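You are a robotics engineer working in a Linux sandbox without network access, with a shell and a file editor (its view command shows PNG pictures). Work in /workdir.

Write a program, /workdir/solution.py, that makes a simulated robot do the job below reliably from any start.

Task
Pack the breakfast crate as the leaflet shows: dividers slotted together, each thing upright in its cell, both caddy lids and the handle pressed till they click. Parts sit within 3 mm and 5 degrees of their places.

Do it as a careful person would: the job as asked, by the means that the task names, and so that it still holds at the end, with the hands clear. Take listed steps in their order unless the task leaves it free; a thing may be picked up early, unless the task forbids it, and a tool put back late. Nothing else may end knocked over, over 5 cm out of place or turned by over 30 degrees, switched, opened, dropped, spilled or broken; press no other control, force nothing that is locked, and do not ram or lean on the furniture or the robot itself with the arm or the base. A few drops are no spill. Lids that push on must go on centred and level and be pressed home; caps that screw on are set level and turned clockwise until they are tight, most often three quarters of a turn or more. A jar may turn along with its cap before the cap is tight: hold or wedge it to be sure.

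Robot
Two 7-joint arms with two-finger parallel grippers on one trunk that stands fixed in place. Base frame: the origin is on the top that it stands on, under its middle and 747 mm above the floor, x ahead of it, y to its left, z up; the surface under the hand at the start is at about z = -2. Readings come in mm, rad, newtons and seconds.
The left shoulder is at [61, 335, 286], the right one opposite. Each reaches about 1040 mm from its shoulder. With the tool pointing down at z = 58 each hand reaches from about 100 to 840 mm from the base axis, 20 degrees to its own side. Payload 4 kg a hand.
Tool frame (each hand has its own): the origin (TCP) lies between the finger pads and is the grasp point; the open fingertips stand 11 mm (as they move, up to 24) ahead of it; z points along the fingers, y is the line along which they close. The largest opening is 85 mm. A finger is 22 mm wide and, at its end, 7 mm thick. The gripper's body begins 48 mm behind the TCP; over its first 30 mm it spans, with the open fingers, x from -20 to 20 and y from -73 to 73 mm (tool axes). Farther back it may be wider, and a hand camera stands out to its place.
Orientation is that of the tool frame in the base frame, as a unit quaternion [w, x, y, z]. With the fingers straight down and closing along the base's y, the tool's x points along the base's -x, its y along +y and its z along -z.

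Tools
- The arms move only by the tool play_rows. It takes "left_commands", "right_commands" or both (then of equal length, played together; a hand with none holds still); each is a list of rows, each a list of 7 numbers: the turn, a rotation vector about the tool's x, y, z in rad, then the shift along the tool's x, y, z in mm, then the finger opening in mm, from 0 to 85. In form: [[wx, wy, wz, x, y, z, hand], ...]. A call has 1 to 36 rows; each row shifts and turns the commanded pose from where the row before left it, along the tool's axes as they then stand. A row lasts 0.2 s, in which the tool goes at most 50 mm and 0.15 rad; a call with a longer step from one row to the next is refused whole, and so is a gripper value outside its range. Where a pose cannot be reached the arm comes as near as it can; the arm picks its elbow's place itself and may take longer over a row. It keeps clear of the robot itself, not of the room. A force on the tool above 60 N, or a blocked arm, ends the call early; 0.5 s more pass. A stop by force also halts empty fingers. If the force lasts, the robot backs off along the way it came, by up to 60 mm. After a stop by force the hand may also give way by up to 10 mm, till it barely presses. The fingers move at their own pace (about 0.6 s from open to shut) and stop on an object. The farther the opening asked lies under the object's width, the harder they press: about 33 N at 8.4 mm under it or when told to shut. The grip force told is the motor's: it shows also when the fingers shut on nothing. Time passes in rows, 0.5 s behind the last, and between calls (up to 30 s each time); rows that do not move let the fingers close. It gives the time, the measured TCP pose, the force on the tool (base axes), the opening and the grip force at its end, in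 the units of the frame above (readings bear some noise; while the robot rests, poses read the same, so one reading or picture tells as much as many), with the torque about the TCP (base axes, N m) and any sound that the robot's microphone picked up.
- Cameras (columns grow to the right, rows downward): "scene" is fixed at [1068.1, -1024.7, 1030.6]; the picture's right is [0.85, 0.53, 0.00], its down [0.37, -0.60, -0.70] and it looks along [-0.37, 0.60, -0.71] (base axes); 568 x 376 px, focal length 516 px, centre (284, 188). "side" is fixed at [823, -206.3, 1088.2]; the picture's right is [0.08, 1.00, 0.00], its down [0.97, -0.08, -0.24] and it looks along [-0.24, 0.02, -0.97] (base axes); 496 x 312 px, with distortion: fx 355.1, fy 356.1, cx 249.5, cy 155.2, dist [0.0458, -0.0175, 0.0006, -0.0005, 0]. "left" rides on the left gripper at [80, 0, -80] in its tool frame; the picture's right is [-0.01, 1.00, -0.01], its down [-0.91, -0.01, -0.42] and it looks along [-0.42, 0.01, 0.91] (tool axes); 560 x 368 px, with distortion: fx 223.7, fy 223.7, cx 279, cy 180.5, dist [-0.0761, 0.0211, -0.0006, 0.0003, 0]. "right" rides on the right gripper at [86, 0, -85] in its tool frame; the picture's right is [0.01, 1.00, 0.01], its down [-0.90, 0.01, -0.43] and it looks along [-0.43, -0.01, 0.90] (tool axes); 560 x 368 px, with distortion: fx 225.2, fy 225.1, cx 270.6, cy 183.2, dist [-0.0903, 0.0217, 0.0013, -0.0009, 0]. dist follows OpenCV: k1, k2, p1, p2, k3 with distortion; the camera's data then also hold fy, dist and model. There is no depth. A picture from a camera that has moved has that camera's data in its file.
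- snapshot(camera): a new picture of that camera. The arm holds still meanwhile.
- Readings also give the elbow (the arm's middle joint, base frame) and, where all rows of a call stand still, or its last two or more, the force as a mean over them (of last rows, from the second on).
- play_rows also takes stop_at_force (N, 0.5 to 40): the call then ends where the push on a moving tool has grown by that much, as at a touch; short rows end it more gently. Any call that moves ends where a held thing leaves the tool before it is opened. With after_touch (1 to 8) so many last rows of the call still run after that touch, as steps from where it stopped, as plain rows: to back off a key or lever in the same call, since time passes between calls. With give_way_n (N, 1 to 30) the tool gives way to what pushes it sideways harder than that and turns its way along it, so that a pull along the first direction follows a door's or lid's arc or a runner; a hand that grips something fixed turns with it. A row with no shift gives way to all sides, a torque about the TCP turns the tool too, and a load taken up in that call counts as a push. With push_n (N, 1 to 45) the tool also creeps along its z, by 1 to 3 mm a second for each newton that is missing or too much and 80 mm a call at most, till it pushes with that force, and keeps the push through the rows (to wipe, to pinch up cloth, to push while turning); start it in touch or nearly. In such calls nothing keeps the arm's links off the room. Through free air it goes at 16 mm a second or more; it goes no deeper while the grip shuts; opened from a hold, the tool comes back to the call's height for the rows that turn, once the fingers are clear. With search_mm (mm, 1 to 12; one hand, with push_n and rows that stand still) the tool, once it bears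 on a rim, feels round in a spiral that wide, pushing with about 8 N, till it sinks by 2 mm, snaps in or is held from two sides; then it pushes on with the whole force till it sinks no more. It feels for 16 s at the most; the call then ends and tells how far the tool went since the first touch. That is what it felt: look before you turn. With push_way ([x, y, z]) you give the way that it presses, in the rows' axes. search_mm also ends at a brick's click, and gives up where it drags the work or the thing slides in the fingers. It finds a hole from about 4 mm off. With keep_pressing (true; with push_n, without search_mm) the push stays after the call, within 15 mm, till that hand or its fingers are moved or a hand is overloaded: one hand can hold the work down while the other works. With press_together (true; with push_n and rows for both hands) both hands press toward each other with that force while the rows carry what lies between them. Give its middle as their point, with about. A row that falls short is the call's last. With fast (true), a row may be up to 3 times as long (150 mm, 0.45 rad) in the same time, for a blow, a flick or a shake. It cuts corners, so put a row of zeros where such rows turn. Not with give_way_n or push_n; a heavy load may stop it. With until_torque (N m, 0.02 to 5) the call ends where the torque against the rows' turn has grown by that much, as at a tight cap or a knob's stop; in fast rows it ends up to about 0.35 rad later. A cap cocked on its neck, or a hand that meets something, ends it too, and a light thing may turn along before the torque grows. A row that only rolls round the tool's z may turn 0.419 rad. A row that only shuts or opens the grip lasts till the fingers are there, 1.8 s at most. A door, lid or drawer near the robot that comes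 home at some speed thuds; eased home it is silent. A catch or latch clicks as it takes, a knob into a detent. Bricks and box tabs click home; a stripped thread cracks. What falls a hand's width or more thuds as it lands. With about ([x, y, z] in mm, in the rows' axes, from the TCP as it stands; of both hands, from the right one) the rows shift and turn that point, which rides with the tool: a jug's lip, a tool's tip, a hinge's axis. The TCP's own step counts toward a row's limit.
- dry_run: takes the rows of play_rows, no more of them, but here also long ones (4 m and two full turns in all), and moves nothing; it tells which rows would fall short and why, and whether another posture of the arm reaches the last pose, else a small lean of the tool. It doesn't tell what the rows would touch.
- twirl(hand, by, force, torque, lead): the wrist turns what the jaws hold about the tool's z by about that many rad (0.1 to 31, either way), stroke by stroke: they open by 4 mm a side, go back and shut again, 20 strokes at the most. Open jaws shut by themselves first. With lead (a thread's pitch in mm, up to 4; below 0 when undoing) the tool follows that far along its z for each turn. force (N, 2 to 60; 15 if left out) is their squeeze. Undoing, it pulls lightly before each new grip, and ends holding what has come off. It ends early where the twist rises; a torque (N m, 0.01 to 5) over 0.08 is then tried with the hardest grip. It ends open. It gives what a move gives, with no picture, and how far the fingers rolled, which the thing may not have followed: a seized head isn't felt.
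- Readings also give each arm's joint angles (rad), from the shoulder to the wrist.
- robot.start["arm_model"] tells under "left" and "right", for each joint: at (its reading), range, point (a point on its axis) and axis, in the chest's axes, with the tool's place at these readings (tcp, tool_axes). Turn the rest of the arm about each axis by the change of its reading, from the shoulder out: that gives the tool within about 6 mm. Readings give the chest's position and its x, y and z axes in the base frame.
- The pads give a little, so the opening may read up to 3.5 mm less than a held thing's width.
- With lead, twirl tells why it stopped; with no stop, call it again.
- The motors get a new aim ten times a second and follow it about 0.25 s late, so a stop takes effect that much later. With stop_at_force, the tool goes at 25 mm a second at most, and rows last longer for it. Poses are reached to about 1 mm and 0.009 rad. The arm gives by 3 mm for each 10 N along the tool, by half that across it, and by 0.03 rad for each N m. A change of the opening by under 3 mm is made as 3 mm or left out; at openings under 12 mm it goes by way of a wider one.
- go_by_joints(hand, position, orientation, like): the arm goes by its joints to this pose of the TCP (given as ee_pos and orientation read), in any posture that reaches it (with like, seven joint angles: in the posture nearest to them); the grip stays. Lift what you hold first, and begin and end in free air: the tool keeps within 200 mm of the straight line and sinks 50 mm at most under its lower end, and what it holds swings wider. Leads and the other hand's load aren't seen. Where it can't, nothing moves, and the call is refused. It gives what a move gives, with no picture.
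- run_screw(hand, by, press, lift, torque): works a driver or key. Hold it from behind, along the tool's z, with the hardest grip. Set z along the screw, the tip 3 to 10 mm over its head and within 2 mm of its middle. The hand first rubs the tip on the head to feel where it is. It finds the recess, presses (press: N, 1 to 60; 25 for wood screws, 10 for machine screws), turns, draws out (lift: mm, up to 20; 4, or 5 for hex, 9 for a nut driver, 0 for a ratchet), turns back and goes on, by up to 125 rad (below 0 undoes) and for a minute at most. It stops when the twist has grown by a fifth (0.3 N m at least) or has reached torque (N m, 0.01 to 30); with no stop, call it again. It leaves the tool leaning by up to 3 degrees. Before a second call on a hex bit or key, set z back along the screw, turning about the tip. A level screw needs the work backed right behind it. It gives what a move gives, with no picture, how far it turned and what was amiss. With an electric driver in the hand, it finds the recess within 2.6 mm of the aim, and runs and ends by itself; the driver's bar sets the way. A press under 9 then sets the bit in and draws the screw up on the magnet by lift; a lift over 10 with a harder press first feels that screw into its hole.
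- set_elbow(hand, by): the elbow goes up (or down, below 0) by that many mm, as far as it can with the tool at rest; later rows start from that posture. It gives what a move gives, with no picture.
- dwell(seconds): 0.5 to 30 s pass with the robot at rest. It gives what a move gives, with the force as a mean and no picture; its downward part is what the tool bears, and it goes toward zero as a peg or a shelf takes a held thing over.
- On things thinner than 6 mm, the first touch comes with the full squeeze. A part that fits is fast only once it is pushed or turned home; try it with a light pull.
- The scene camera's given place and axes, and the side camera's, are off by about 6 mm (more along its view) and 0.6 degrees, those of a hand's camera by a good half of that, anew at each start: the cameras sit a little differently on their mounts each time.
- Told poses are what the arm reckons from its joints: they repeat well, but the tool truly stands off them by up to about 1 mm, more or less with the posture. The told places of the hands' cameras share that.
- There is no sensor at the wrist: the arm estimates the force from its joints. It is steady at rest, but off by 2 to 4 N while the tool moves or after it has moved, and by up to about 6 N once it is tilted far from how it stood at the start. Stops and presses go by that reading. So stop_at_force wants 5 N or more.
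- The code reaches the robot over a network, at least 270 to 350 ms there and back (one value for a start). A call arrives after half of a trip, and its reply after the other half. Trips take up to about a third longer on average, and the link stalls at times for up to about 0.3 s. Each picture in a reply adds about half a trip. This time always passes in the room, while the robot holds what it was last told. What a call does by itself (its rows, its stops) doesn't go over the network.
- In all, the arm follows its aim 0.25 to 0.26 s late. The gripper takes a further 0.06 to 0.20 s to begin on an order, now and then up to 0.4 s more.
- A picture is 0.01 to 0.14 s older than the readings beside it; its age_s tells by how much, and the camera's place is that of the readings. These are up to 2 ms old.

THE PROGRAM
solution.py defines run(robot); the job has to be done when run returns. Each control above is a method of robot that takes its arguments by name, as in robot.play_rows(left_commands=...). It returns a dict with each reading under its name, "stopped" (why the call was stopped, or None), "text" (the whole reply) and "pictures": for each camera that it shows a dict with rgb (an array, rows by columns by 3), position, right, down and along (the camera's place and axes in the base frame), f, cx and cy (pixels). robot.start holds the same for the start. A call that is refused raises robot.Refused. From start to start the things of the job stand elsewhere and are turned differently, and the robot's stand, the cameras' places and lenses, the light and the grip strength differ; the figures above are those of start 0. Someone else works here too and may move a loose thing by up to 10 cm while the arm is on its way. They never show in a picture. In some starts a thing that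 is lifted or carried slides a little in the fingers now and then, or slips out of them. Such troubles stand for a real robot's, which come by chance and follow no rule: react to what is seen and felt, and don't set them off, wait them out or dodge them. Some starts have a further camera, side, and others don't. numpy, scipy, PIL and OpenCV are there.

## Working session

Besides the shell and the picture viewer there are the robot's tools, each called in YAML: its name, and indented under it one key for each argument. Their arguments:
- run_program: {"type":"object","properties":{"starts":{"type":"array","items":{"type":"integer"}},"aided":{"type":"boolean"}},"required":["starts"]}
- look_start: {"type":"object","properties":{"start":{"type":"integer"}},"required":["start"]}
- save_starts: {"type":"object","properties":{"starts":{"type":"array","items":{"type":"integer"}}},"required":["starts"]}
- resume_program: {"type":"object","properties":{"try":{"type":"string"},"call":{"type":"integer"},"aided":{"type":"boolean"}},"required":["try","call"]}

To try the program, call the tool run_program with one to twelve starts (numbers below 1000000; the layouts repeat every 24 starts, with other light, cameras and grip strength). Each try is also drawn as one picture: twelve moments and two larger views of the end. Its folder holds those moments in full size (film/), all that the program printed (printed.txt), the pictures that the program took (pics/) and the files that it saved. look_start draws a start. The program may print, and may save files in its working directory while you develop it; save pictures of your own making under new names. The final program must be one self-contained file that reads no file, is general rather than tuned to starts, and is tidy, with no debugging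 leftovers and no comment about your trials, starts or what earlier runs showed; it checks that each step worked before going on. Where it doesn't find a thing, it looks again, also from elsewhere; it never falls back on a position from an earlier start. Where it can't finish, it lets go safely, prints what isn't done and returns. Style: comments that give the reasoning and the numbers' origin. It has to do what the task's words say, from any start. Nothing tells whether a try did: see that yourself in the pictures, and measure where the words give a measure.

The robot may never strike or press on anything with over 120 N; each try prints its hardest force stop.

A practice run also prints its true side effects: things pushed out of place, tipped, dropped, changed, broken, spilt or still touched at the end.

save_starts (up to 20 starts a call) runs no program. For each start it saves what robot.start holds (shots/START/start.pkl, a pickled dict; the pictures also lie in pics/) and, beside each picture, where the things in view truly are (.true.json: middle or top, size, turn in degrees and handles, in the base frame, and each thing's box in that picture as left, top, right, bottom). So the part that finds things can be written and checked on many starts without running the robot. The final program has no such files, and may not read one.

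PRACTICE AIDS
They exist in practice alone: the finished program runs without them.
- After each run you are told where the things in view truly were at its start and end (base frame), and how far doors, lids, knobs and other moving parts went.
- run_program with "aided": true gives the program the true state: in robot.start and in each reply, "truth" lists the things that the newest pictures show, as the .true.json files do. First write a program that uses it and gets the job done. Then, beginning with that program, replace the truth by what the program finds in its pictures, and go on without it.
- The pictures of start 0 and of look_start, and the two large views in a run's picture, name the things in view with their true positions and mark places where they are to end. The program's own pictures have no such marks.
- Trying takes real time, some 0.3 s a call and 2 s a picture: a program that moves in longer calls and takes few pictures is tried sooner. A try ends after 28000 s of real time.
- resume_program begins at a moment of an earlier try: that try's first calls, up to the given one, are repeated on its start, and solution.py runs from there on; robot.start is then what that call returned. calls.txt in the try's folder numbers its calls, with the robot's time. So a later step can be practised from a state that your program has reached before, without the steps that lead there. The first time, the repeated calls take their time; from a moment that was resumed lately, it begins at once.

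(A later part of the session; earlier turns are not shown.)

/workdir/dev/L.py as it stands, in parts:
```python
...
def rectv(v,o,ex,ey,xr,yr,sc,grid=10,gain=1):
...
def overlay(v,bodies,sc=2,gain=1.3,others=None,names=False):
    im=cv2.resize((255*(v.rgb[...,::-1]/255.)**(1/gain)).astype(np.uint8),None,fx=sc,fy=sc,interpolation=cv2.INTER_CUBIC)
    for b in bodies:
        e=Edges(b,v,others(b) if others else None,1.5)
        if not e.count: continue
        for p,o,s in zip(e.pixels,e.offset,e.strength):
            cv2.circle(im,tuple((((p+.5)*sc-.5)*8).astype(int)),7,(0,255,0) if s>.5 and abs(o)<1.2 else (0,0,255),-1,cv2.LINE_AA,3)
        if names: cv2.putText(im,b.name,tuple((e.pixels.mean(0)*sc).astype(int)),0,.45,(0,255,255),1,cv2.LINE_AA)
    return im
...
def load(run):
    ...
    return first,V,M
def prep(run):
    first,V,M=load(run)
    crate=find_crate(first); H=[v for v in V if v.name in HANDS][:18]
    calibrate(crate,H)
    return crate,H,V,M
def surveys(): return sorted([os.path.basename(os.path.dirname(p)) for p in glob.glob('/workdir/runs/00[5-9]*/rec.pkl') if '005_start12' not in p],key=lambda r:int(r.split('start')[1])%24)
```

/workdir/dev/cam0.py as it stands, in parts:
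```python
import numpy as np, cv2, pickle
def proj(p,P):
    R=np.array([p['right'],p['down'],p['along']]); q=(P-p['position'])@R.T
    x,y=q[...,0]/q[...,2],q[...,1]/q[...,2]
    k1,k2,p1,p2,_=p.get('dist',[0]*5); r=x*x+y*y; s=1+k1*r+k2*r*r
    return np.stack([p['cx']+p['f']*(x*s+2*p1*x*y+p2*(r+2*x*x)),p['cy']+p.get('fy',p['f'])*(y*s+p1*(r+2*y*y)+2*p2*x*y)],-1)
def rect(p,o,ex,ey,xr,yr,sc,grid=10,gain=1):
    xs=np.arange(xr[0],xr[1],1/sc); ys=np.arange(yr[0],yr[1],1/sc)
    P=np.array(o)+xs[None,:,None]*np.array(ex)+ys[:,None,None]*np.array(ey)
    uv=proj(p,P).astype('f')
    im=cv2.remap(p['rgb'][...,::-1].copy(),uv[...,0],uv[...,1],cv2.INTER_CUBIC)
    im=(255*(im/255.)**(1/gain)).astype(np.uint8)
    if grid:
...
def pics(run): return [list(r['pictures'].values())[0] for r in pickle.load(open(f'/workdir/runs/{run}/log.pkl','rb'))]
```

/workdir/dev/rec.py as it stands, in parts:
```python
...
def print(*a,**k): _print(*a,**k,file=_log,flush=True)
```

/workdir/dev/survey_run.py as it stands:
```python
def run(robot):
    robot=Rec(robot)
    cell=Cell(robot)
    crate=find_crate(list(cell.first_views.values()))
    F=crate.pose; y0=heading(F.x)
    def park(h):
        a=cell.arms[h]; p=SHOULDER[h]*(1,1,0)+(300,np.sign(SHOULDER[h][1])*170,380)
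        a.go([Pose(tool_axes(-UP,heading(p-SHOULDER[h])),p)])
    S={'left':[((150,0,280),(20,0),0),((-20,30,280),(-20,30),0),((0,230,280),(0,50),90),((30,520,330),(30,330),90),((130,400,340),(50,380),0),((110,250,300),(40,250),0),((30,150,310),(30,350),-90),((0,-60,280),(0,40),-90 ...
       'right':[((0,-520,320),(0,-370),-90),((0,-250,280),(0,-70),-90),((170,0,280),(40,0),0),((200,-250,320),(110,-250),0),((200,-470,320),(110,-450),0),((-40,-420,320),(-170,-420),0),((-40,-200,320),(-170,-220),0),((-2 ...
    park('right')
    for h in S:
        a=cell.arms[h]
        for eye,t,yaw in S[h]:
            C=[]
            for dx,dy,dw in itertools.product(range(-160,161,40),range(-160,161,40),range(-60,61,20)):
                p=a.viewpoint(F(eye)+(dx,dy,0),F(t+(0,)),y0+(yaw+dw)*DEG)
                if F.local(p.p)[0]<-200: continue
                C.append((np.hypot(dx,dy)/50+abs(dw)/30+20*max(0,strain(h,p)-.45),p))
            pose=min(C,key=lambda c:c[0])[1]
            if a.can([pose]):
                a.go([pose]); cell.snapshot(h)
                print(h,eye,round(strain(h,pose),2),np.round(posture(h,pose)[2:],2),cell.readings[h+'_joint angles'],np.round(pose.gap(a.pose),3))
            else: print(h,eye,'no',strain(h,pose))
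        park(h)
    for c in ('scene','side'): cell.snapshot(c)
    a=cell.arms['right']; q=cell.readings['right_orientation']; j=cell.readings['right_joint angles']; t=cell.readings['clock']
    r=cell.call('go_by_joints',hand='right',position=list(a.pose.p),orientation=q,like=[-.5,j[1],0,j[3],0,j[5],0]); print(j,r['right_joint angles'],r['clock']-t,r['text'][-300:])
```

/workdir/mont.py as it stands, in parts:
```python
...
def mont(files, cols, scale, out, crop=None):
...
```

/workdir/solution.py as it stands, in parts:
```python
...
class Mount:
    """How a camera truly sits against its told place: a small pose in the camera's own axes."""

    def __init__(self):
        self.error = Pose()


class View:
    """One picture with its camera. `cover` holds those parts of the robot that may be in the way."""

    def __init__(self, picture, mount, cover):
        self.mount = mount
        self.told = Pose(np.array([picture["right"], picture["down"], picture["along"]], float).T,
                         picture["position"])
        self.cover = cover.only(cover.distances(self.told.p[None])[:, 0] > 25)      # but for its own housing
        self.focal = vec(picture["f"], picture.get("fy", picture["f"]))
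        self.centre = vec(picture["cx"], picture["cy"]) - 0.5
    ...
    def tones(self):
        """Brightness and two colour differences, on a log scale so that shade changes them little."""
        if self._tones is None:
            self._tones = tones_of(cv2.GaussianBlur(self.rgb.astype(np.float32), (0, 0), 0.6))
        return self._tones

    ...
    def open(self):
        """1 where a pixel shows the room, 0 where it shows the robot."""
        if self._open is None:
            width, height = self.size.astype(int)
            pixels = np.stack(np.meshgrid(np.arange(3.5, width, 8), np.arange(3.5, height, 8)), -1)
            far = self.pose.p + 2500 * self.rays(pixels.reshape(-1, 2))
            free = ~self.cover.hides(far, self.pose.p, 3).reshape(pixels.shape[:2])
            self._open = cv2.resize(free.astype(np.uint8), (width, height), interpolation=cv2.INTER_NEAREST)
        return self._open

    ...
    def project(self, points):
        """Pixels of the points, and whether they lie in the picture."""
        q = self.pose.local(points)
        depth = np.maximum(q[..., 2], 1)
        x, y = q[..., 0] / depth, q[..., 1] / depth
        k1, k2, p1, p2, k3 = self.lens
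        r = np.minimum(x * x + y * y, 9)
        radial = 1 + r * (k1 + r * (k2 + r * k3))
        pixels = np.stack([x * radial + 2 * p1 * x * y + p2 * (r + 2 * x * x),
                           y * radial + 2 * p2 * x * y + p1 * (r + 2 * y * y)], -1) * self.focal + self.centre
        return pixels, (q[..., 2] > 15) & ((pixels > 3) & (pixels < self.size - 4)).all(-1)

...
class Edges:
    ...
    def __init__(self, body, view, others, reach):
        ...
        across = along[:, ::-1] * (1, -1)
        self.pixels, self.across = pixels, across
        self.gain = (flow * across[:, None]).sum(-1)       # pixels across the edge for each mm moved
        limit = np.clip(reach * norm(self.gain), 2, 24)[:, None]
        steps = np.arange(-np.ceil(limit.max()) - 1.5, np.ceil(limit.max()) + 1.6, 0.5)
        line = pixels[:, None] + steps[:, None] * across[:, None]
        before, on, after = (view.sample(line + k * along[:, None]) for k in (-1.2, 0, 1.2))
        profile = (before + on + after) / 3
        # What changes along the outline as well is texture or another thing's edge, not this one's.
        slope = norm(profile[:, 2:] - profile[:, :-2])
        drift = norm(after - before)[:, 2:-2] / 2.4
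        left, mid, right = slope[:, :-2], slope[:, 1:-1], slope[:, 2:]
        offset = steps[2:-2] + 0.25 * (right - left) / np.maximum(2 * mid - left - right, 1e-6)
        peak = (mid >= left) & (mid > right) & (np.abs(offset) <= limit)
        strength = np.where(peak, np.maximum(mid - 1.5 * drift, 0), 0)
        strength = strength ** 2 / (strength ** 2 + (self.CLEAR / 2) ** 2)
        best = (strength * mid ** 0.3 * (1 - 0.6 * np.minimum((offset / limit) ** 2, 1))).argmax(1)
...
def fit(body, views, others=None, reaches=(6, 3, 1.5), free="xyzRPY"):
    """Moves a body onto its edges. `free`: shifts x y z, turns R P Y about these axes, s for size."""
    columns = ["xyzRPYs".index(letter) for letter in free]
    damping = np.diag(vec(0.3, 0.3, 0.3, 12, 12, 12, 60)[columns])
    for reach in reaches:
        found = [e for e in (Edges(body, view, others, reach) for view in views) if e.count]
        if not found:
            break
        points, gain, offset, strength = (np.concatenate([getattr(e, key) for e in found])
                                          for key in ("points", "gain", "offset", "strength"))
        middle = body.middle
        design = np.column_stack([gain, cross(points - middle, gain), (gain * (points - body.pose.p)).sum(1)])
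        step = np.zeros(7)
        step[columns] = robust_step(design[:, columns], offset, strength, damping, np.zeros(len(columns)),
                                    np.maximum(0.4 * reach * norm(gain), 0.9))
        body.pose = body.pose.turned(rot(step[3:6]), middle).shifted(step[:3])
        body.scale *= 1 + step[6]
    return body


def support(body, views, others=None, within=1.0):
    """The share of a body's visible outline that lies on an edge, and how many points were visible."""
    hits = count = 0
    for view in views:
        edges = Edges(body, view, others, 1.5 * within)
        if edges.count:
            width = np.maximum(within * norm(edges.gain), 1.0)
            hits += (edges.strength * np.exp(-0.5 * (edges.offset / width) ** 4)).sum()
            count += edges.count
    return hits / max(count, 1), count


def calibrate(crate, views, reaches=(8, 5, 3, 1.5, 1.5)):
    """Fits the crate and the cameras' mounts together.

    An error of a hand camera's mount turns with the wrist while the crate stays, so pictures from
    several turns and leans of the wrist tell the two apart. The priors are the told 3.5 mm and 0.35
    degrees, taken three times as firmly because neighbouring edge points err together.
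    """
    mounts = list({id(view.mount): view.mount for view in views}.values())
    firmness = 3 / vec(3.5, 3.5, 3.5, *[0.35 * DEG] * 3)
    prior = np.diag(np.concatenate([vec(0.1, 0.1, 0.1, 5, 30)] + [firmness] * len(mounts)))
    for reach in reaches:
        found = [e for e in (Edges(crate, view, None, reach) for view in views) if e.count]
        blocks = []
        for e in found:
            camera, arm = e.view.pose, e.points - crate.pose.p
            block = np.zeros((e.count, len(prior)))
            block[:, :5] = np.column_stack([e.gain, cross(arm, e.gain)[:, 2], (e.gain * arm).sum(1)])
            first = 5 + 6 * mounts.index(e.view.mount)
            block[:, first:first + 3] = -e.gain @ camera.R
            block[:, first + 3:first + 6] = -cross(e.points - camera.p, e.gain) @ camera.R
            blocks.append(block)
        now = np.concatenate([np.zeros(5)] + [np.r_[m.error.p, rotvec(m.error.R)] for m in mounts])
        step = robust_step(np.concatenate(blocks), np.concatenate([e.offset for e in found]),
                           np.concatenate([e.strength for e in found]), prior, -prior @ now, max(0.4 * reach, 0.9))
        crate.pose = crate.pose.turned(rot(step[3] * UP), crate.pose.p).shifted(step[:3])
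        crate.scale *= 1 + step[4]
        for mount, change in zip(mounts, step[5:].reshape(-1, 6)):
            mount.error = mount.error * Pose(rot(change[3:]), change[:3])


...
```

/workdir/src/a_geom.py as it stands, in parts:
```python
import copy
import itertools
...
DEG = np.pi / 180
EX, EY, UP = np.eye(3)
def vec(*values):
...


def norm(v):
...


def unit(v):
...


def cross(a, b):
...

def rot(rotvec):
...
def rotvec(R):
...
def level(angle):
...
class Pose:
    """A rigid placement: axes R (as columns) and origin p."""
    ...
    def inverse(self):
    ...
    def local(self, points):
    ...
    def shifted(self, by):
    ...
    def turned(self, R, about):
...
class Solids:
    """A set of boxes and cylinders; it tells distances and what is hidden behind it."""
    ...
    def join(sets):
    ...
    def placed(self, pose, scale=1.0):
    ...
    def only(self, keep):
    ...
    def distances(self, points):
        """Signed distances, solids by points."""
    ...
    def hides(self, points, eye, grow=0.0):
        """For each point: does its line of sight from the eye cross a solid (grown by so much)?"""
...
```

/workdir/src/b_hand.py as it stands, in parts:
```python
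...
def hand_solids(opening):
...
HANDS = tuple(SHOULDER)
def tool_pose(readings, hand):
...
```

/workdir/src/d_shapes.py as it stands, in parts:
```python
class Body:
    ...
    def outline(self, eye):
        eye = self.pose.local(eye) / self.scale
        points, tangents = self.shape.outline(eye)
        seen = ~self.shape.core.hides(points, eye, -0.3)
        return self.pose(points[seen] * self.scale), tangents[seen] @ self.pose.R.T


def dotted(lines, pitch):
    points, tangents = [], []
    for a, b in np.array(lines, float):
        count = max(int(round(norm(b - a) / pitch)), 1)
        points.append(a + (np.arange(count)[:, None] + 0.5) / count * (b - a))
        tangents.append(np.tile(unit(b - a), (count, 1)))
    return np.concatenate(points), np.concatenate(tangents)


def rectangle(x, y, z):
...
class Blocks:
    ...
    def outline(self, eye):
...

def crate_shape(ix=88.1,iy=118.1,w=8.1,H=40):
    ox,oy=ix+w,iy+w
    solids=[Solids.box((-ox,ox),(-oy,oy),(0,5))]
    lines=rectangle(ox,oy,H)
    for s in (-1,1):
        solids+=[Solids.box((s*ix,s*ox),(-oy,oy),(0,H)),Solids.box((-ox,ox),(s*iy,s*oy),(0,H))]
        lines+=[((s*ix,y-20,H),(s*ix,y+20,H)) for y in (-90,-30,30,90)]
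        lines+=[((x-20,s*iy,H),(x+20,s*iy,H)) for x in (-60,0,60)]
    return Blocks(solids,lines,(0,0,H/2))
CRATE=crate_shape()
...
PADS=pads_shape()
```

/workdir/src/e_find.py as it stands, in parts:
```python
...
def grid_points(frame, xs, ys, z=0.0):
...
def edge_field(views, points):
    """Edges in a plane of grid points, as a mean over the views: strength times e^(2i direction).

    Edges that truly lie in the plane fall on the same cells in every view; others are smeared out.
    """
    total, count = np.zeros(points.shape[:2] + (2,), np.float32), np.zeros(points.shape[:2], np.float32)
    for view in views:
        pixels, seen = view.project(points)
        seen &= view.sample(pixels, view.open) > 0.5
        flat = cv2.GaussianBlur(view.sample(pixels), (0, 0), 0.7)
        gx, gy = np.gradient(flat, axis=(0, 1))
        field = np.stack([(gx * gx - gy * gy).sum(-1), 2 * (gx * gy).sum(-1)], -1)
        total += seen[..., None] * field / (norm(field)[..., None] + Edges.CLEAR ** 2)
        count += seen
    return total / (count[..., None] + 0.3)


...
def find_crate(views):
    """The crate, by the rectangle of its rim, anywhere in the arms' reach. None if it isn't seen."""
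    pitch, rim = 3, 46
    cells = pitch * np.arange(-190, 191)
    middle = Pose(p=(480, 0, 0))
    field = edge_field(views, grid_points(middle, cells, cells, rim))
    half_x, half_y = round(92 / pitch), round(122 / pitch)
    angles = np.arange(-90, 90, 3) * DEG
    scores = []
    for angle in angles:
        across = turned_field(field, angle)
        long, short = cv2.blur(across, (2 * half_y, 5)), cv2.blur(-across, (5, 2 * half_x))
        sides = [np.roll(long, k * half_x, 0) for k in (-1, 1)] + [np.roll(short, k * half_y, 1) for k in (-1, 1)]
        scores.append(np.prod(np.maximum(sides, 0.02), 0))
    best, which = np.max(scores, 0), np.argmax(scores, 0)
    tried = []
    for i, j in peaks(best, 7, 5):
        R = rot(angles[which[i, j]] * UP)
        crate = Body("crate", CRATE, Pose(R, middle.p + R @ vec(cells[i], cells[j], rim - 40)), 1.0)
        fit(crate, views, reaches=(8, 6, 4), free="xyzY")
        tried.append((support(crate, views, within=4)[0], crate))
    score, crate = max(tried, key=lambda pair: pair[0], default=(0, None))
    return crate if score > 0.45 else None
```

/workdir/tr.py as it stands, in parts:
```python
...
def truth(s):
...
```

```bash
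cd /workdir; cat > src/c_view.py <<'EOF'
# ----------------------------------------------------------------------------------------------
# Pictures, and the fitting of a known shape to the edges in them
# ----------------------------------------------------------------------------------------------

CLEAR_EDGE = 0.05       # a slope of the tones (per pixel) that is surely an edge: five times the grain


def tones_of(rgb):
    """Brightness and two colour differences, on a log scale so that shade changes them little."""
    # The offset of 25 grey levels keeps the grain of dark parts small. Colour counts about twice as
    # much as brightness, since shadows and wood grain have next to none.
    mix = np.array([[1 / 3, 1 / 3, 1 / 3], [1.2, -1.2, 0], [0.5, 0.5, -1.0]], np.float32)
    return np.log(np.asarray(rgb, np.float32) + 25) @ mix.T


def orientations(tones):
    """Edges as strength (0 to 1) times cosine and sine of twice their normal's angle from the first axis."""
    gx, gy = np.gradient(tones, axis=(0, 1))
    field = np.stack([(gx * gx - gy * gy).sum(-1), 2 * (gx * gy).sum(-1)], -1)
    return field / (norm(field)[..., None] + CLEAR_EDGE ** 2)


class Mount:
    """How a camera truly sits against its told place: a small pose in the camera's own axes."""

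    def __init__(self):
        self.error = Pose()


class View:
    """One picture with its camera. `cover` holds those parts of the robot that may be in the way."""

    def __init__(self, picture, mount, cover):
        self.mount = mount
        self.told = Pose(np.array([picture["right"], picture["down"], picture["along"]], float).T,
                         picture["position"])
        self.cover = cover.only(cover.distances(self.told.p[None])[:, 0] > 25)      # but for its own housing
        self.focal = vec(picture["f"], picture.get("fy", picture["f"]))
        self.centre = vec(picture["cx"], picture["cy"]) - 0.5
        self.lens = np.array(picture.get("dist", np.zeros(5)), float)
        self.rgb = np.asarray(picture["rgb"], np.uint8)
        self.size = vec(*self.rgb.shape[1::-1])

    @property
    def pose(self):
        return self.told * self.mount.error

    @functools.cached_property
    def smooth(self):
        return cv2.GaussianBlur(self.rgb.astype(np.float32), (0, 0), 0.6)

    @functools.cached_property
    def field(self):
        return orientations(tones_of(self.smooth))

    @functools.cached_property
    def open(self):
        """1 where a pixel shows the room, 0 where it shows the robot."""
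        width, height = self.size.astype(int)
        pixels = np.stack(np.meshgrid(np.arange(3.5, width, 8), np.arange(3.5, height, 8)), -1)
        far = self.pose.p + 2500 * self.rays(pixels.reshape(-1, 2))
        free = ~self.cover.hides(far, self.pose.p, 3).reshape(pixels.shape[:2])
        return cv2.resize(free.astype(np.uint8), (width, height), interpolation=cv2.INTER_NEAREST)

    def rays(self, pixels):
        matrix = np.array([[self.focal[0], 0, self.centre[0]], [0, self.focal[1], self.centre[1]], [0, 0, 1]])
        flat = cv2.undistortPoints(np.array(pixels, float)[:, None], matrix, self.lens)[:, 0]
        return unit(np.column_stack([flat, np.ones(len(flat))])) @ self.pose.R.T

    def project(self, points):
        """Pixels of the points, and whether they lie in the picture."""
        q = self.pose.local(points)
        depth = np.maximum(q[..., 2], 1)
        x, y = q[..., 0] / depth, q[..., 1] / depth
        k1, k2, p1, p2, k3 = self.lens
        r = np.minimum(x * x + y * y, 4)
        radial = 1 + r * (k1 + r * (k2 + r * k3)) + 2 * (p1 * y + p2 * x)
        u = (x * radial + p2 * r) * self.focal[0] + self.centre[0]
        v = (y * radial + p1 * r) * self.focal[1] + self.centre[1]
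        inside = (depth > 15) & (r < 4) & (u > 3) & (u < self.size[0] - 4) & (v > 3) & (v < self.size[1] - 4)
        return np.stack([u, v], -1), inside

    def sees(self, points, others=None):
        seen = self.project(points)[1]
        seen[seen] = ~self.cover.hides(points[seen], self.pose.p, 2.5)
        if others is not None:
            seen[seen] = ~others.hides(points[seen], self.pose.p, -0.5)
        return seen

    def sample(self, pixels, image=None):
        return cv2.remap(self.smooth if image is None else image, pixels.astype(np.float32), None,
                         cv2.INTER_LINEAR, borderMode=cv2.BORDER_REPLICATE)


class Edges:
    """The edges that one view shows within `reach` mm of the outline of a body."""

    def __init__(self, body, view, others, reach):
        points, tangents, lighter = body.outline(view.pose.p)
        seen = view.sees(points, others)
        self.view, self.points, self.count = view, points[seen], int(seen.sum())
        if not self.count:
            return
        nearby = view.project(self.points[:, None] + 0.1 * np.eye(4, 3))[0]
        self.pixels, flow = nearby[:, 3], (nearby[:, :3] - nearby[:, 3:]) / 0.1
        along = unit((flow * tangents[seen, :, None]).sum(1))
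        across = along[:, ::-1] * (1, -1)
        self.gain = (flow * across[:, None]).sum(-1)       # pixels across the edge for each mm moved
        limit = np.clip(reach * norm(self.gain), 2, 24)[:, None]
        steps = np.arange(-np.ceil(limit.max()) - 1.5, np.ceil(limit.max()) + 1.6, 0.5)
        line = self.pixels[:, None] + steps[:, None] * across[:, None]
        before, on, after = (view.sample(line + k * along[:, None]) for k in (-1.2, 0, 1.2))
        profile = (before + on + after) / 3
        # An edge lies where the plain grey levels are steepest; the log scale would pull it to the dark side.
        slope = norm(profile[:, 2:] - profile[:, :-2])
        left, mid, right = slope[:, :-2], slope[:, 1:-1], slope[:, 2:]
        offset = steps[2:-2] + 0.25 * (right - left) / np.maximum(2 * mid - left - right, 1e-6)
        peak = (mid >= left) & (mid > right) & (np.abs(offset) <= limit)
        # What changes along the outline as well is texture or another thing's edge, not this one's.
        tones = tones_of(profile)
        rise = tones[:, 3:-1] - tones[:, 1:-3]
        drift = norm(tones_of(after) - tones_of(before))[:, 2:-2] / 2.4
        contrast = np.where(peak, np.maximum(norm(rise) - 1.5 * drift, 0), 0)
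        strength = contrast ** 2 / (contrast ** 2 + (CLEAR_EDGE / 2) ** 2)
        strength[rise[..., 0] * (self.gain * lighter[seen]).sum(1)[:, None] < 0] *= 0.2
        best = (strength * contrast ** 0.3 * (1 - 0.6 * np.minimum((offset / limit) ** 2, 1))).argmax(1)
        rows = np.arange(self.count)
        self.strength = strength[rows, best]
        self.offset = np.where(self.strength > 0, offset[rows, best], 0)


def robust_step(design, offsets, strength, prior_design, prior_offsets, width):
    """Least squares in which offsets far beyond `width` pixels lose their say."""
    step = np.zeros(design.shape[1])
    for spread in (3 * width, 2 * width, width, width, width):
        weight = strength / (1 + ((offsets - design @ step) / spread) ** 2) ** 2
        step = np.linalg.solve((design.T * weight) @ design + prior_design.T @ prior_design,
                               (design.T * weight) @ offsets + prior_design.T @ prior_offsets)
    return step


def fit(body, views, others=None, reaches=(6, 3, 1.5), free="xyzRPY"):
    """Moves a body onto its edges. `free`: shifts x y z, turns R P Y about these axes, s for size."""
    columns = ["xyzRPYs".index(letter) for letter in free]
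    damping = np.diag(vec(0.3, 0.3, 0.3, 12, 12, 12, 60)[columns])
    for reach in reaches:
        found = [e for e in (Edges(body, view, others, reach) for view in views) if e.count]
        if not found:
            break
        views = [e.view for e in found]
        points, gain, offset, strength = (np.concatenate([getattr(e, key) for e in found])
                                          for key in ("points", "gain", "offset", "strength"))
        middle = body.middle
        design = np.column_stack([gain, cross(points - middle, gain), (gain * (points - body.pose.p)).sum(1)])
        step = np.zeros(7)
        step[columns] = robust_step(design[:, columns], offset, strength, damping, np.zeros(len(columns)),
                                    np.maximum(0.4 * reach * norm(gain), 0.9))
        body.pose = body.pose.turned(rot(step[3:6]), middle).shifted(step[:3])
        body.scale *= 1 + step[6]
    return body


def support(body, views, others=None, within=1.0):
    """The share of a body's visible outline that lies on an edge, and how many points were visible."""
    hits = count = 0
    for view in views:
        edges = Edges(body, view, others, 1.5 * within)
        if edges.count:
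            width = np.maximum(within * norm(edges.gain), 1.0)
            hits += (edges.strength * np.exp(-0.5 * (edges.offset / width) ** 4)).sum()
            count += edges.count
    return hits / max(count, 1), count


def edge_votes(view, points, tangents):
    """For points (tries by outline points): how well an edge runs along the tangents there, -1 to 1."""
    pixels, inside = view.project(points)
    middle = points[len(points) // 2]
    du, dv = unit(view.project(middle + 0.1 * tangents)[0] - view.project(middle)[0]).T
    field = view.sample(pixels, view.field)
    return (field[..., 0] * (du * du - dv * dv) - field[..., 1] * (2 * du * dv)) * inside


def shift_search(body, views, reach, pitch, others=None):
    """Tries a body at all shifts within `reach` (x, y, z) and leaves it at the best."""
    shifts = pitch * np.array(list(itertools.product(*(range(-int(r / pitch), int(r / pitch) + 1) for r in reach))))
    score = -1e-6 * norm(shifts)
    for view in views:
        points, tangents, _ = body.outline(view.pose.p)
        seen = np.flatnonzero(view.sees(points, others))[::1 + len(points) // 80]
        if len(seen):
            score += np.maximum(edge_votes(view, points[seen] + shifts[:, None], tangents[seen]), 0).sum(1)
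    body.pose = body.pose.shifted(shifts[score.argmax()])
    return body


def finger_view(views, camera):
    """The mean of one hand's pictures, in its tool frame: the open fingers stay sharp, the room blurs.

    The camera's mount is shifted so that the pads lie where they are known to be.
    """
    last = views[-1]
    picture = dict(rgb=np.mean([view.rgb for view in views], 0), position=camera.p, right=camera.x, down=camera.y,
                   along=camera.z, f=last.focal[0], fy=last.focal[1], cx=last.centre[0] + 0.5,
                   cy=last.centre[1] + 0.5, dist=last.lens)
    view = View(picture, last.mount, Solids.join([]))
    pads = shift_search(Body("pads", PADS, Pose(), 1.0), [view], (13, 13, 13), 1.3)
    fit(pads, [view], reaches=(1.5, 1), free="xyz")
    view.mount.error = view.mount.error * Pose(p=-pads.pose.p @ camera.R)
    return view


def calibrate(crate, views, finger_views, reaches=(3, 2, 1.5, 1.5)):
    """Fits the crate and the cameras' mounts together.

    The fingers tell where a camera sits. An error in its aim turns with the wrist while the crate
    stays, so pictures from several turns of the wrist tell that. The priors are the told 3.5 mm and
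    0.35 degrees, taken three times as firmly because neighbouring edge points err together.
    """
    mounts = [view.mount for view in finger_views]
    pads = Body("pads", PADS, Pose(), 1.0)
    firmness = 3 / vec(3.5, 3.5, 3.5, *[0.35 * DEG] * 3)
    prior = np.diag(np.concatenate([vec(0.1, 0.1, 0.1, 5, 30)] + [firmness] * len(mounts)))
    for reach in reaches:
        found = [Edges(crate, view, None, reach) for view in views] + [Edges(pads, v, None, 1) for v in finger_views]
        found = [e for e in found if e.count]
        blocks = []
        for e in found:
            camera, arm = e.view.pose, e.points - crate.pose.p
            block = np.zeros((e.count, len(prior)))
            if e.view not in finger_views:
                block[:, :5] = np.column_stack([e.gain, cross(arm, e.gain)[:, 2], (e.gain * arm).sum(1)])
            first = 5 + 6 * mounts.index(e.view.mount)
            block[:, first:first + 3] = -e.gain @ camera.R
            block[:, first + 3:first + 6] = -cross(e.points - camera.p, e.gain) @ camera.R
            blocks.append(block)
        now = np.concatenate([np.zeros(5)] + [np.r_[m.error.p, rotvec(m.error.R)] for m in mounts])
        step = robust_step(np.concatenate(blocks), np.concatenate([e.offset for e in found]),
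                           np.concatenate([e.strength for e in found]), prior, -prior @ now, max(0.4 * reach, 0.9))
        crate.pose = crate.pose.turned(rot(step[3] * UP), crate.pose.p).shifted(step[:3])
        crate.scale *= 1 + step[4]
        for mount, change in zip(mounts, step[5:].reshape(-1, 6)):
            mount.error = mount.error * Pose(rot(change[3:]), change[:3])


EOF
sed -i 's/^import copy$/import copy\nimport functools/' src/a_geom.py
python3 - <<'EOF'
s=open('src/e_find.py').read()
s=s.replace("""        flat = cv2.GaussianBlur(view.sample(pixels), (0, 0), 0.7)
        gx, gy = np.gradient(flat, axis=(0, 1))
        field = np.stack([(gx * gx - gy * gy).sum(-1), 2 * (gx * gy).sum(-1)], -1)
        total += seen[..., None] * field / (norm(field)[..., None] + Edges.CLEAR ** 2)
""","""        total += seen[..., None] * orientations(tones_of(cv2.GaussianBlur(view.sample(pixels), (0, 0), 0.7)))
""")
s+='''def sharpen_crate(crate, views):
    """The crate's true size and height. Its two rim edges are easily mixed up, so several guesses are tried."""
    tries = []
    for scale, rise in itertools.product((0.96, 0.987, 1.013, 1.04), (-7, 0, 7)):
        guess = Body("crate", CRATE, crate.pose.shifted(rise * UP), scale)
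        fit(shift_search(guess, views, (8, 8, 0), 2), views, reaches=(3, 2), free="xyzYs")
        tries.append(guess)
    return max(tries, key=lambda body: support(body, views, within=1.5)[0])


'''
open('src/e_find.py','w').write(s)
s=open('src/d_shapes.py').read()
s=s.replace("w + 7.0","w + 6.6").replace("points, tangents = self.shape.outline(eye)","points, tangents, lighter = self.shape.outline(eye)").replace("tangents[seen] @ self.pose.R.T","tangents[seen] @ self.pose.R.T, lighter[seen] @ self.pose.R.T")
s=s.replace("""    points, tangents = [], []
    for a, b in np.array(lines, float):
""","""    points, tangents, lighter = [], [], []
    for line in lines:
        a, b, side = np.array([*line, (0, 0, 0)][:3], float)
""").replace("""    return np.concatenate(points), np.concatenate(tangents)""","""        lighter.append(np.tile(side, (count, 1)))
    return np.concatenate(points), np.concatenate(tangents), np.concatenate(lighter)""")
s=s.replace("""    lines=rectangle(ox,oy,H)
""","""    lines=rectangle(ox,oy,0)
""").replace("(s*ix,y+20,H))","(s*ix,y+20,H),s*EX)").replace("(x+20,s*iy,H))","(x+20,s*iy,H),s*EY)").replace("    return Blocks(solids,lines,(0,0,H/2))","""        lines+=[((s*ox,-oy,H),(s*ox,oy,H),-s*EX*(s>0)),((-ox,s*oy,H),(ox,s*oy,H),-s*EY)]
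    return Blocks(solids,lines,(0,0,H/2))""")
open('src/d_shapes.py','w').write(s)
s=open('dev/L.py').read()
s=s.replace("""    calibrate(crate,H)
""","""    FV=[finger_view([v for v in H if v.name==h],tool_pose(u.rd,h).inverse()*u.told) for h in HANDS for u in [[v for v in H if v.name==h][0]]]
    crate=sharpen_crate(crate,H)
    calibrate(crate,H,FV)
""").replace("""def prep(run):
    first,V,M=load(run)
""","""def prep(run,cache=True):
    first,V,M=load(run); cf=f'/workdir/runs/{run}/cal.pkl'
    if cache and os.path.exists(cf):
        c,E=pickle.load(open(cf,'rb'))
        for h in E: M[h].error=Pose(*E[h])
        return Body('crate',CRATE,Pose(c[0],c[1]),c[2]),[v for v in V if v.name in HANDS][:18],V,M
""").replace("""    return crate,H,V,M
""","""    pickle.dump(((crate.pose.R,crate.pose.p,crate.scale),{h:(M[h].error.R,M[h].error.p) for h in M}),open(cf,'wb'))
    return crate,H,V,M
""")
open('dev/L.py','w').write(s)
EOF
cat > dev/t3.py <<'EOF'
from L import *
for run in surveys():
    t=time.time();crate,H,V,M=prep(run,False); s=int(run.split('start')[1]); T=truth(s);t=time.time()-t
    d=[t for t in T if t['name']=='long divider'][0]
    E=[e for e in (Edges(crate,v,None,1.5) for v in H) if e.count]
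    P,g,o,st=(np.concatenate([getattr(e,k) for e in E]) for k in ('points','gain','offset','strength')); L=crate.pose.local(P)/crate.scale; r=[]
    for ax,val,z in ((0,96.2,40),(0,88.1,40),(1,126.2,40),(1,118.1,40),(0,96.2,0),(1,126.2,0)):
        m=(np.abs(np.abs(L[:,ax])-val)<.01)&(st>.5)&(abs(L[:,2]-z)<1)
        r.append(np.median(o[m]/(g[m]@crate.pose.R[:,ax])*np.sign(L[m,ax])))
    print(run,crate.pose.p,round(crate.scale*236,1),d['size'][0],d['foot_top_z'][0],round(support(crate,H)[0],2),np.array([rotvec(M[h].error.R)/DEG for h in HANDS]).ravel(),np.array(r),round(t,1))
EOF
cd dev; python3 t3.py
```

```text
005_start0 [ 487.76 -120.36    5.26] 236.5 236.0 7.0 0.85 [ 0.   -0.05 -0.07  0.17  0.47  0.37] [-0.09  0.31 -0.03  0.33 -0.77 -0.85] 3.6
006_start7 [525.37 -24.9    3.74] 237.5 237.0 6.0 0.85 [-0.16 -0.02  0.33  0.12  0.22  0.51] [-0.07  0.45 -0.08  0.17 -0.83 -1.  ] 3.4
006_start10 [475.79 146.44   2.21] 239.1 238.0 4.0 0.83 [ 0.1   0.04 -0.07 -0.46  0.12  0.16] [-0.05  0.16 -0.02  0.24 -0.49 -1.22] 3.6
006_start12 [511.03  41.74   2.36] 243.5 243.0 4.0 0.78 [ 0.27  0.39  0.15  0.27 -0.16  0.14] [ 0.12  0.19 -0.09  0.14 -0.26 -1.25] 3.2
006_start13 [458.93  41.56   0.39] 239.5 239.0 3.0 0.86 [ 0.11 -0.47  0.16  0.23 -0.08 -0.21] [ 0.06  0.33 -0.15  0.26 -0.74 -1.44] 3.2
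006_start15 [499.74  63.07  -2.12] 243.3 243.0 0.0 0.81 [ 0.5   0.34  0.1   0.23 -0.01 -0.3 ] [-0.17  0.32 -0.02  0.37 -0.86 -1.04] 3.0
006_start19 [501.46  77.34  -0.83] 235.0 234.0 1.0 0.84 [-0.05 -0.27  0.24  0.06 -0.06 -0.09] [-0.03  0.45 -0.03  0.16 -0.49 -1.35] 3.2
```

```bash
cd /workdir; sed -i 's/ix=88.1,iy=118.1,w=8.1,H=40/ix=88.6,iy=118.6,w=7.8,H=38/' src/d_shapes.py; sed -i 's/rim - 40/rim - 38/; s/pitch, rim = 3, 46/pitch, rim = 3, 44/' src/e_find.py; cat > dev/t5.py <<'EOF'
from L import *
D={}
for run in surveys(): D[int(run.split('start')[1])]=prep(run,False)
print([(s,D[s][0].pose.p[2].round(1),round(D[s][0].scale*236,1)) for s in D])
ims=[]
for s,name,hd in [(15,'milk',None),(19,'muesli',None),(12,'salt',None),(19,'tea',None),(10,'jam',None),(12,'berry',None)]:
    crate,H,V,M=D[s]; t=[t for t in truth(s) if name in t['name']][0]; c=vec(*t['centre']); a=level((t['yaw']+90)*DEG)
    ok=[v for v in H if v.sees(np.array([c+55*a,c,c-55*a])).all()]
    v=min(ok,key=lambda v:abs(unit(v.pose.p-c)@a)+norm(v.pose.p-c)/400)
    ims.append(rectv(v,c,unit(cross(a,v.pose.p-c))*crate.scale,a*crate.scale,(-30,30),(-65,65),5,5,1.3))
mont(ims,6,1,'../v/a.png')
ims=[]
for s in (0,12):
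    crate,H,V,M=D[s]; F=crate.pose
    A=[]
    for v in H:
        P=grid_points(F,np.arange(-480,280,1.4),np.arange(-650,650,1.4),0); px,seen=v.project(P); seen&=v.sample(px,v.open)>.5
        a=v.sample(px); a[~seen]=np.nan; A.append(a)
    im=np.nan_to_num(np.nanmedian(A,0))[...,::-1].astype(np.uint8).copy()
    for x in range(-450,280,50):
        for y in range(-650,650,50): cv2.circle(im,(int((y+650)/1.4),int((x+480)/1.4)),2 if x%100==0 and y%100==0 else 1,(0,0,255) if x==0 or y==0 else (0,255,0),-1)
    ims.append(im)
mont(ims,2,1,'../v/b.png')
EOF
cd dev; python3 t5.py 2>/dev/null
```

```text
[(0, np.float64(7.2), np.float64(236.0)), (7, np.float64(5.7), np.float64(236.9)), (10, np.float64(4.3), np.float64(238.5)), (12, np.float64(4.5), np.float64(243.0)), (13, np.float64(2.4), np.float64(239.0)), (15, np.float64(-0.0), np.float64(242.7)), (19, np.float64(1.2), np.float64(234.5))]
```

View /workdir/v/a.png

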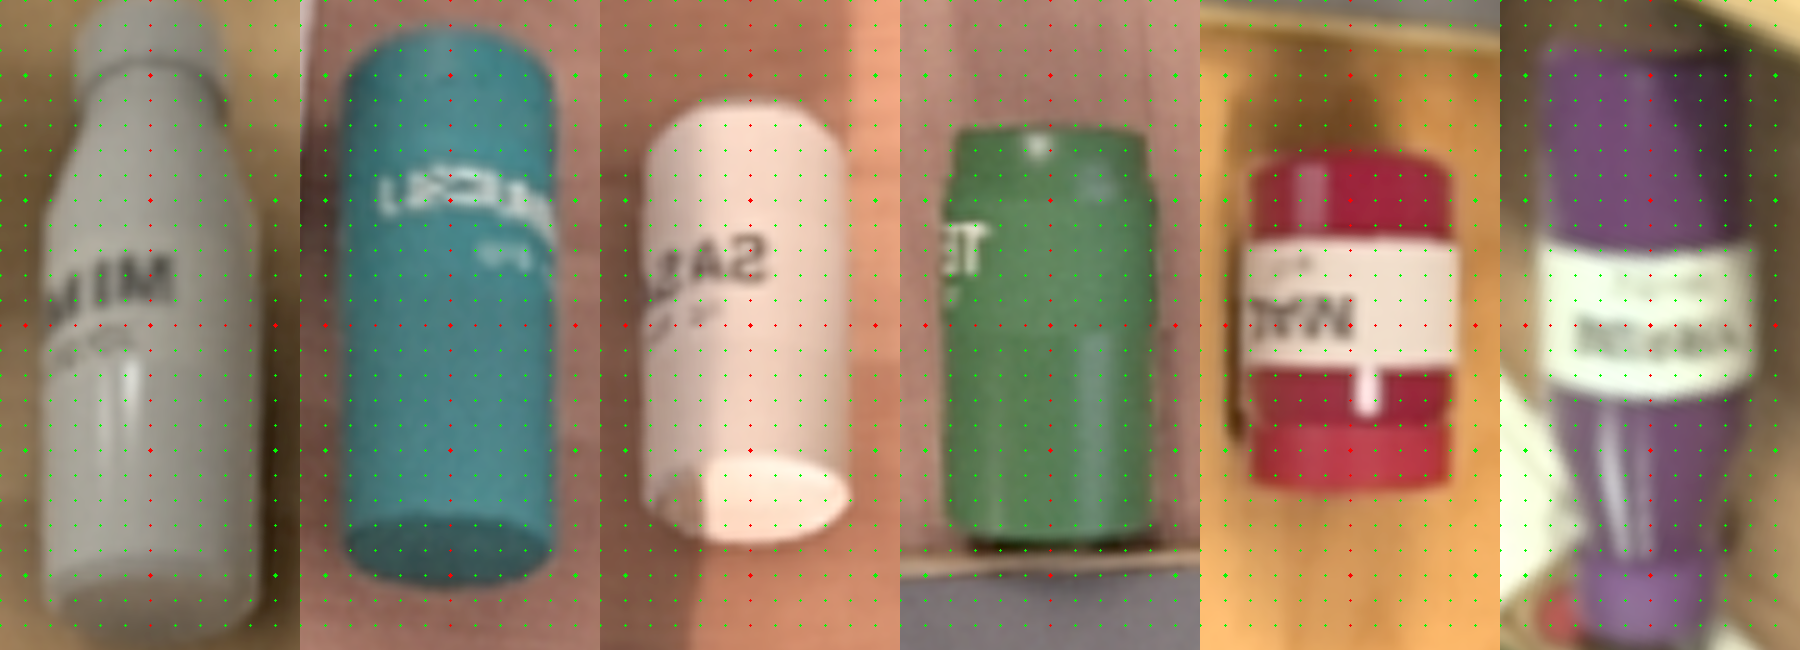

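View /workdir/v/b.png

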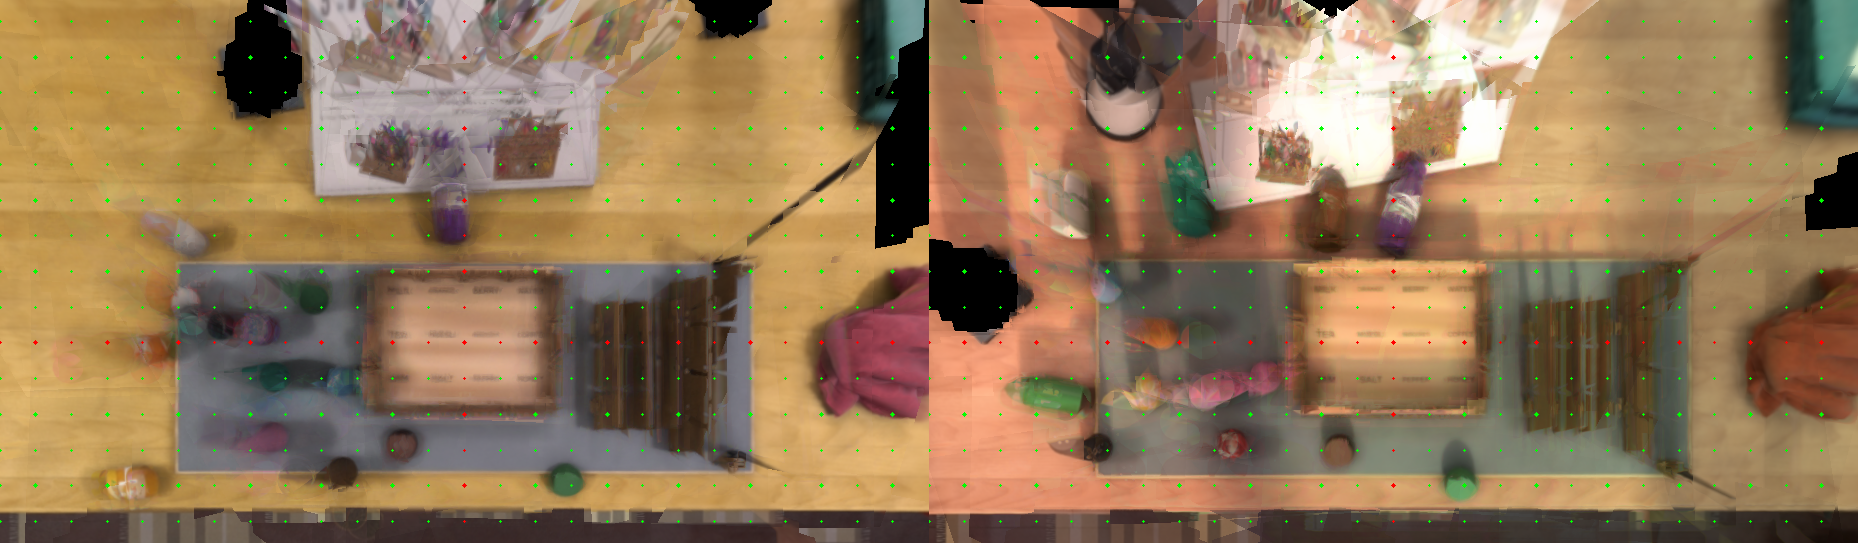

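```bash
cd /workdir; cat > dev/t6.py <<'EOF'
from L import *
from cam0 import pics
crate,H,V,M=prep('005_start0'); F=crate.pose
st=pickle.load(open('/workdir/shots/0/start.pkl','rb'))
def mk(p,h):
    rel=View(st['pictures'][h],M[h],Solids.join([])).told.inverse()*tool_pose(st,h)
    v=View(p,M[h],Solids.join([])); return View(p,M[h],hand_solids(85).placed(v.told*rel))
VP=[mk(p,'left' if i<22 else 'right') for i,p in enumerate(pics('004_start0'))]; VQ=[mk(p,'right' if i<9 else 'left') for i,p in enumerate(pics('003_start0')[:16])]
def tri(*obs):
    A=np.zeros((3,3));b=np.zeros(3)
    for v,px in obs:
        d=v.rays([px])[0]; Q=np.eye(3)-np.outer(d,d); A+=Q; b+=Q@v.pose.p
    return F.local(np.linalg.solve(A,b))
if __name__=='__main__':
  k=1.7
  C=[tri((VQ[1],vec(*a)/k-.2),(VQ[2],(vec(*b)-(952,0))/k-.2)) for a,b in [((48,103),(1215,85)),((623,74),(1817,72)),((52,503),(1222,513))]]
  print(np.array(C),norm(C[0]-C[1]),norm(C[0]-C[2]),np.arcsin(unit(C[2]-C[0])[2])/DEG)
  k=1.15
  a=tri((VP[13],vec(163,176)/k),(VP[14],vec(964-644,88)/k)); b=tri((VP[13],vec(544,145)/k),(VP[14],vec(990-644,417)/k)); print(a,b,norm(a-b))
  c=F((a+b)/2); d=unit(F(a)-F(b))
  ims=[rectv(VP[22],c,d,-UP,(-150,150),(-20,165),3,10,1.6),rectv(H[3],c,d,-UP,(-150,150),(-20,165),3,10,1.6),rectv(VP[13],c,d,cross(d,UP),(-150,150),(-20,20),3,10,1.6),rectv(VQ[12],vec(570,157,7)-2*F.y,F.x,-UP,(-150,150),(-50,10),3,10,1.6)]
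  cv2.imwrite('../v/a.png',np.vstack([np.hstack(ims[:2]),np.hstack([np.pad(ims[2],((0,60),(0,0),(0,0))),ims[3]]),np.hstack([rectv(VQ[13],F(b)-145*UP,cross(d,UP),-UP,(-25,25),(-40,15),6,5,2),rectv(VP[17],F(b)-145*UP,cross(d,UP),-UP,(-25,25),(-40,15),6,5,2),rectv(VQ[6],F((0,-130,38)),F.x,F.y,(-25,25),(-30,25),6,5,2),rectv(VQ[5],F((0,-130,38)),F.x,F.y,(-25,25),(-30,25),6,5,2),rectv(VQ[9],F((0,130,38)),F.x,F.y,(-25,25),(-30,25),6,5,2),rectv(VQ[11],F((0,130,38)),F.x,F.y,(-25,25),(-30,25),6,5,2)])]))
EOF
cd dev; python3 t6.py
```

```text
[[-225.17  181.22   -3.89]
 [-209.99 -210.64   -5.66]
 [-367.46  177.45  236.89]] 392.15553199671973 279.6962260260702 59.41005900145018
[152.69 373.85 125.91] [-112.89  353.59  132.57] 266.4421563206597
```

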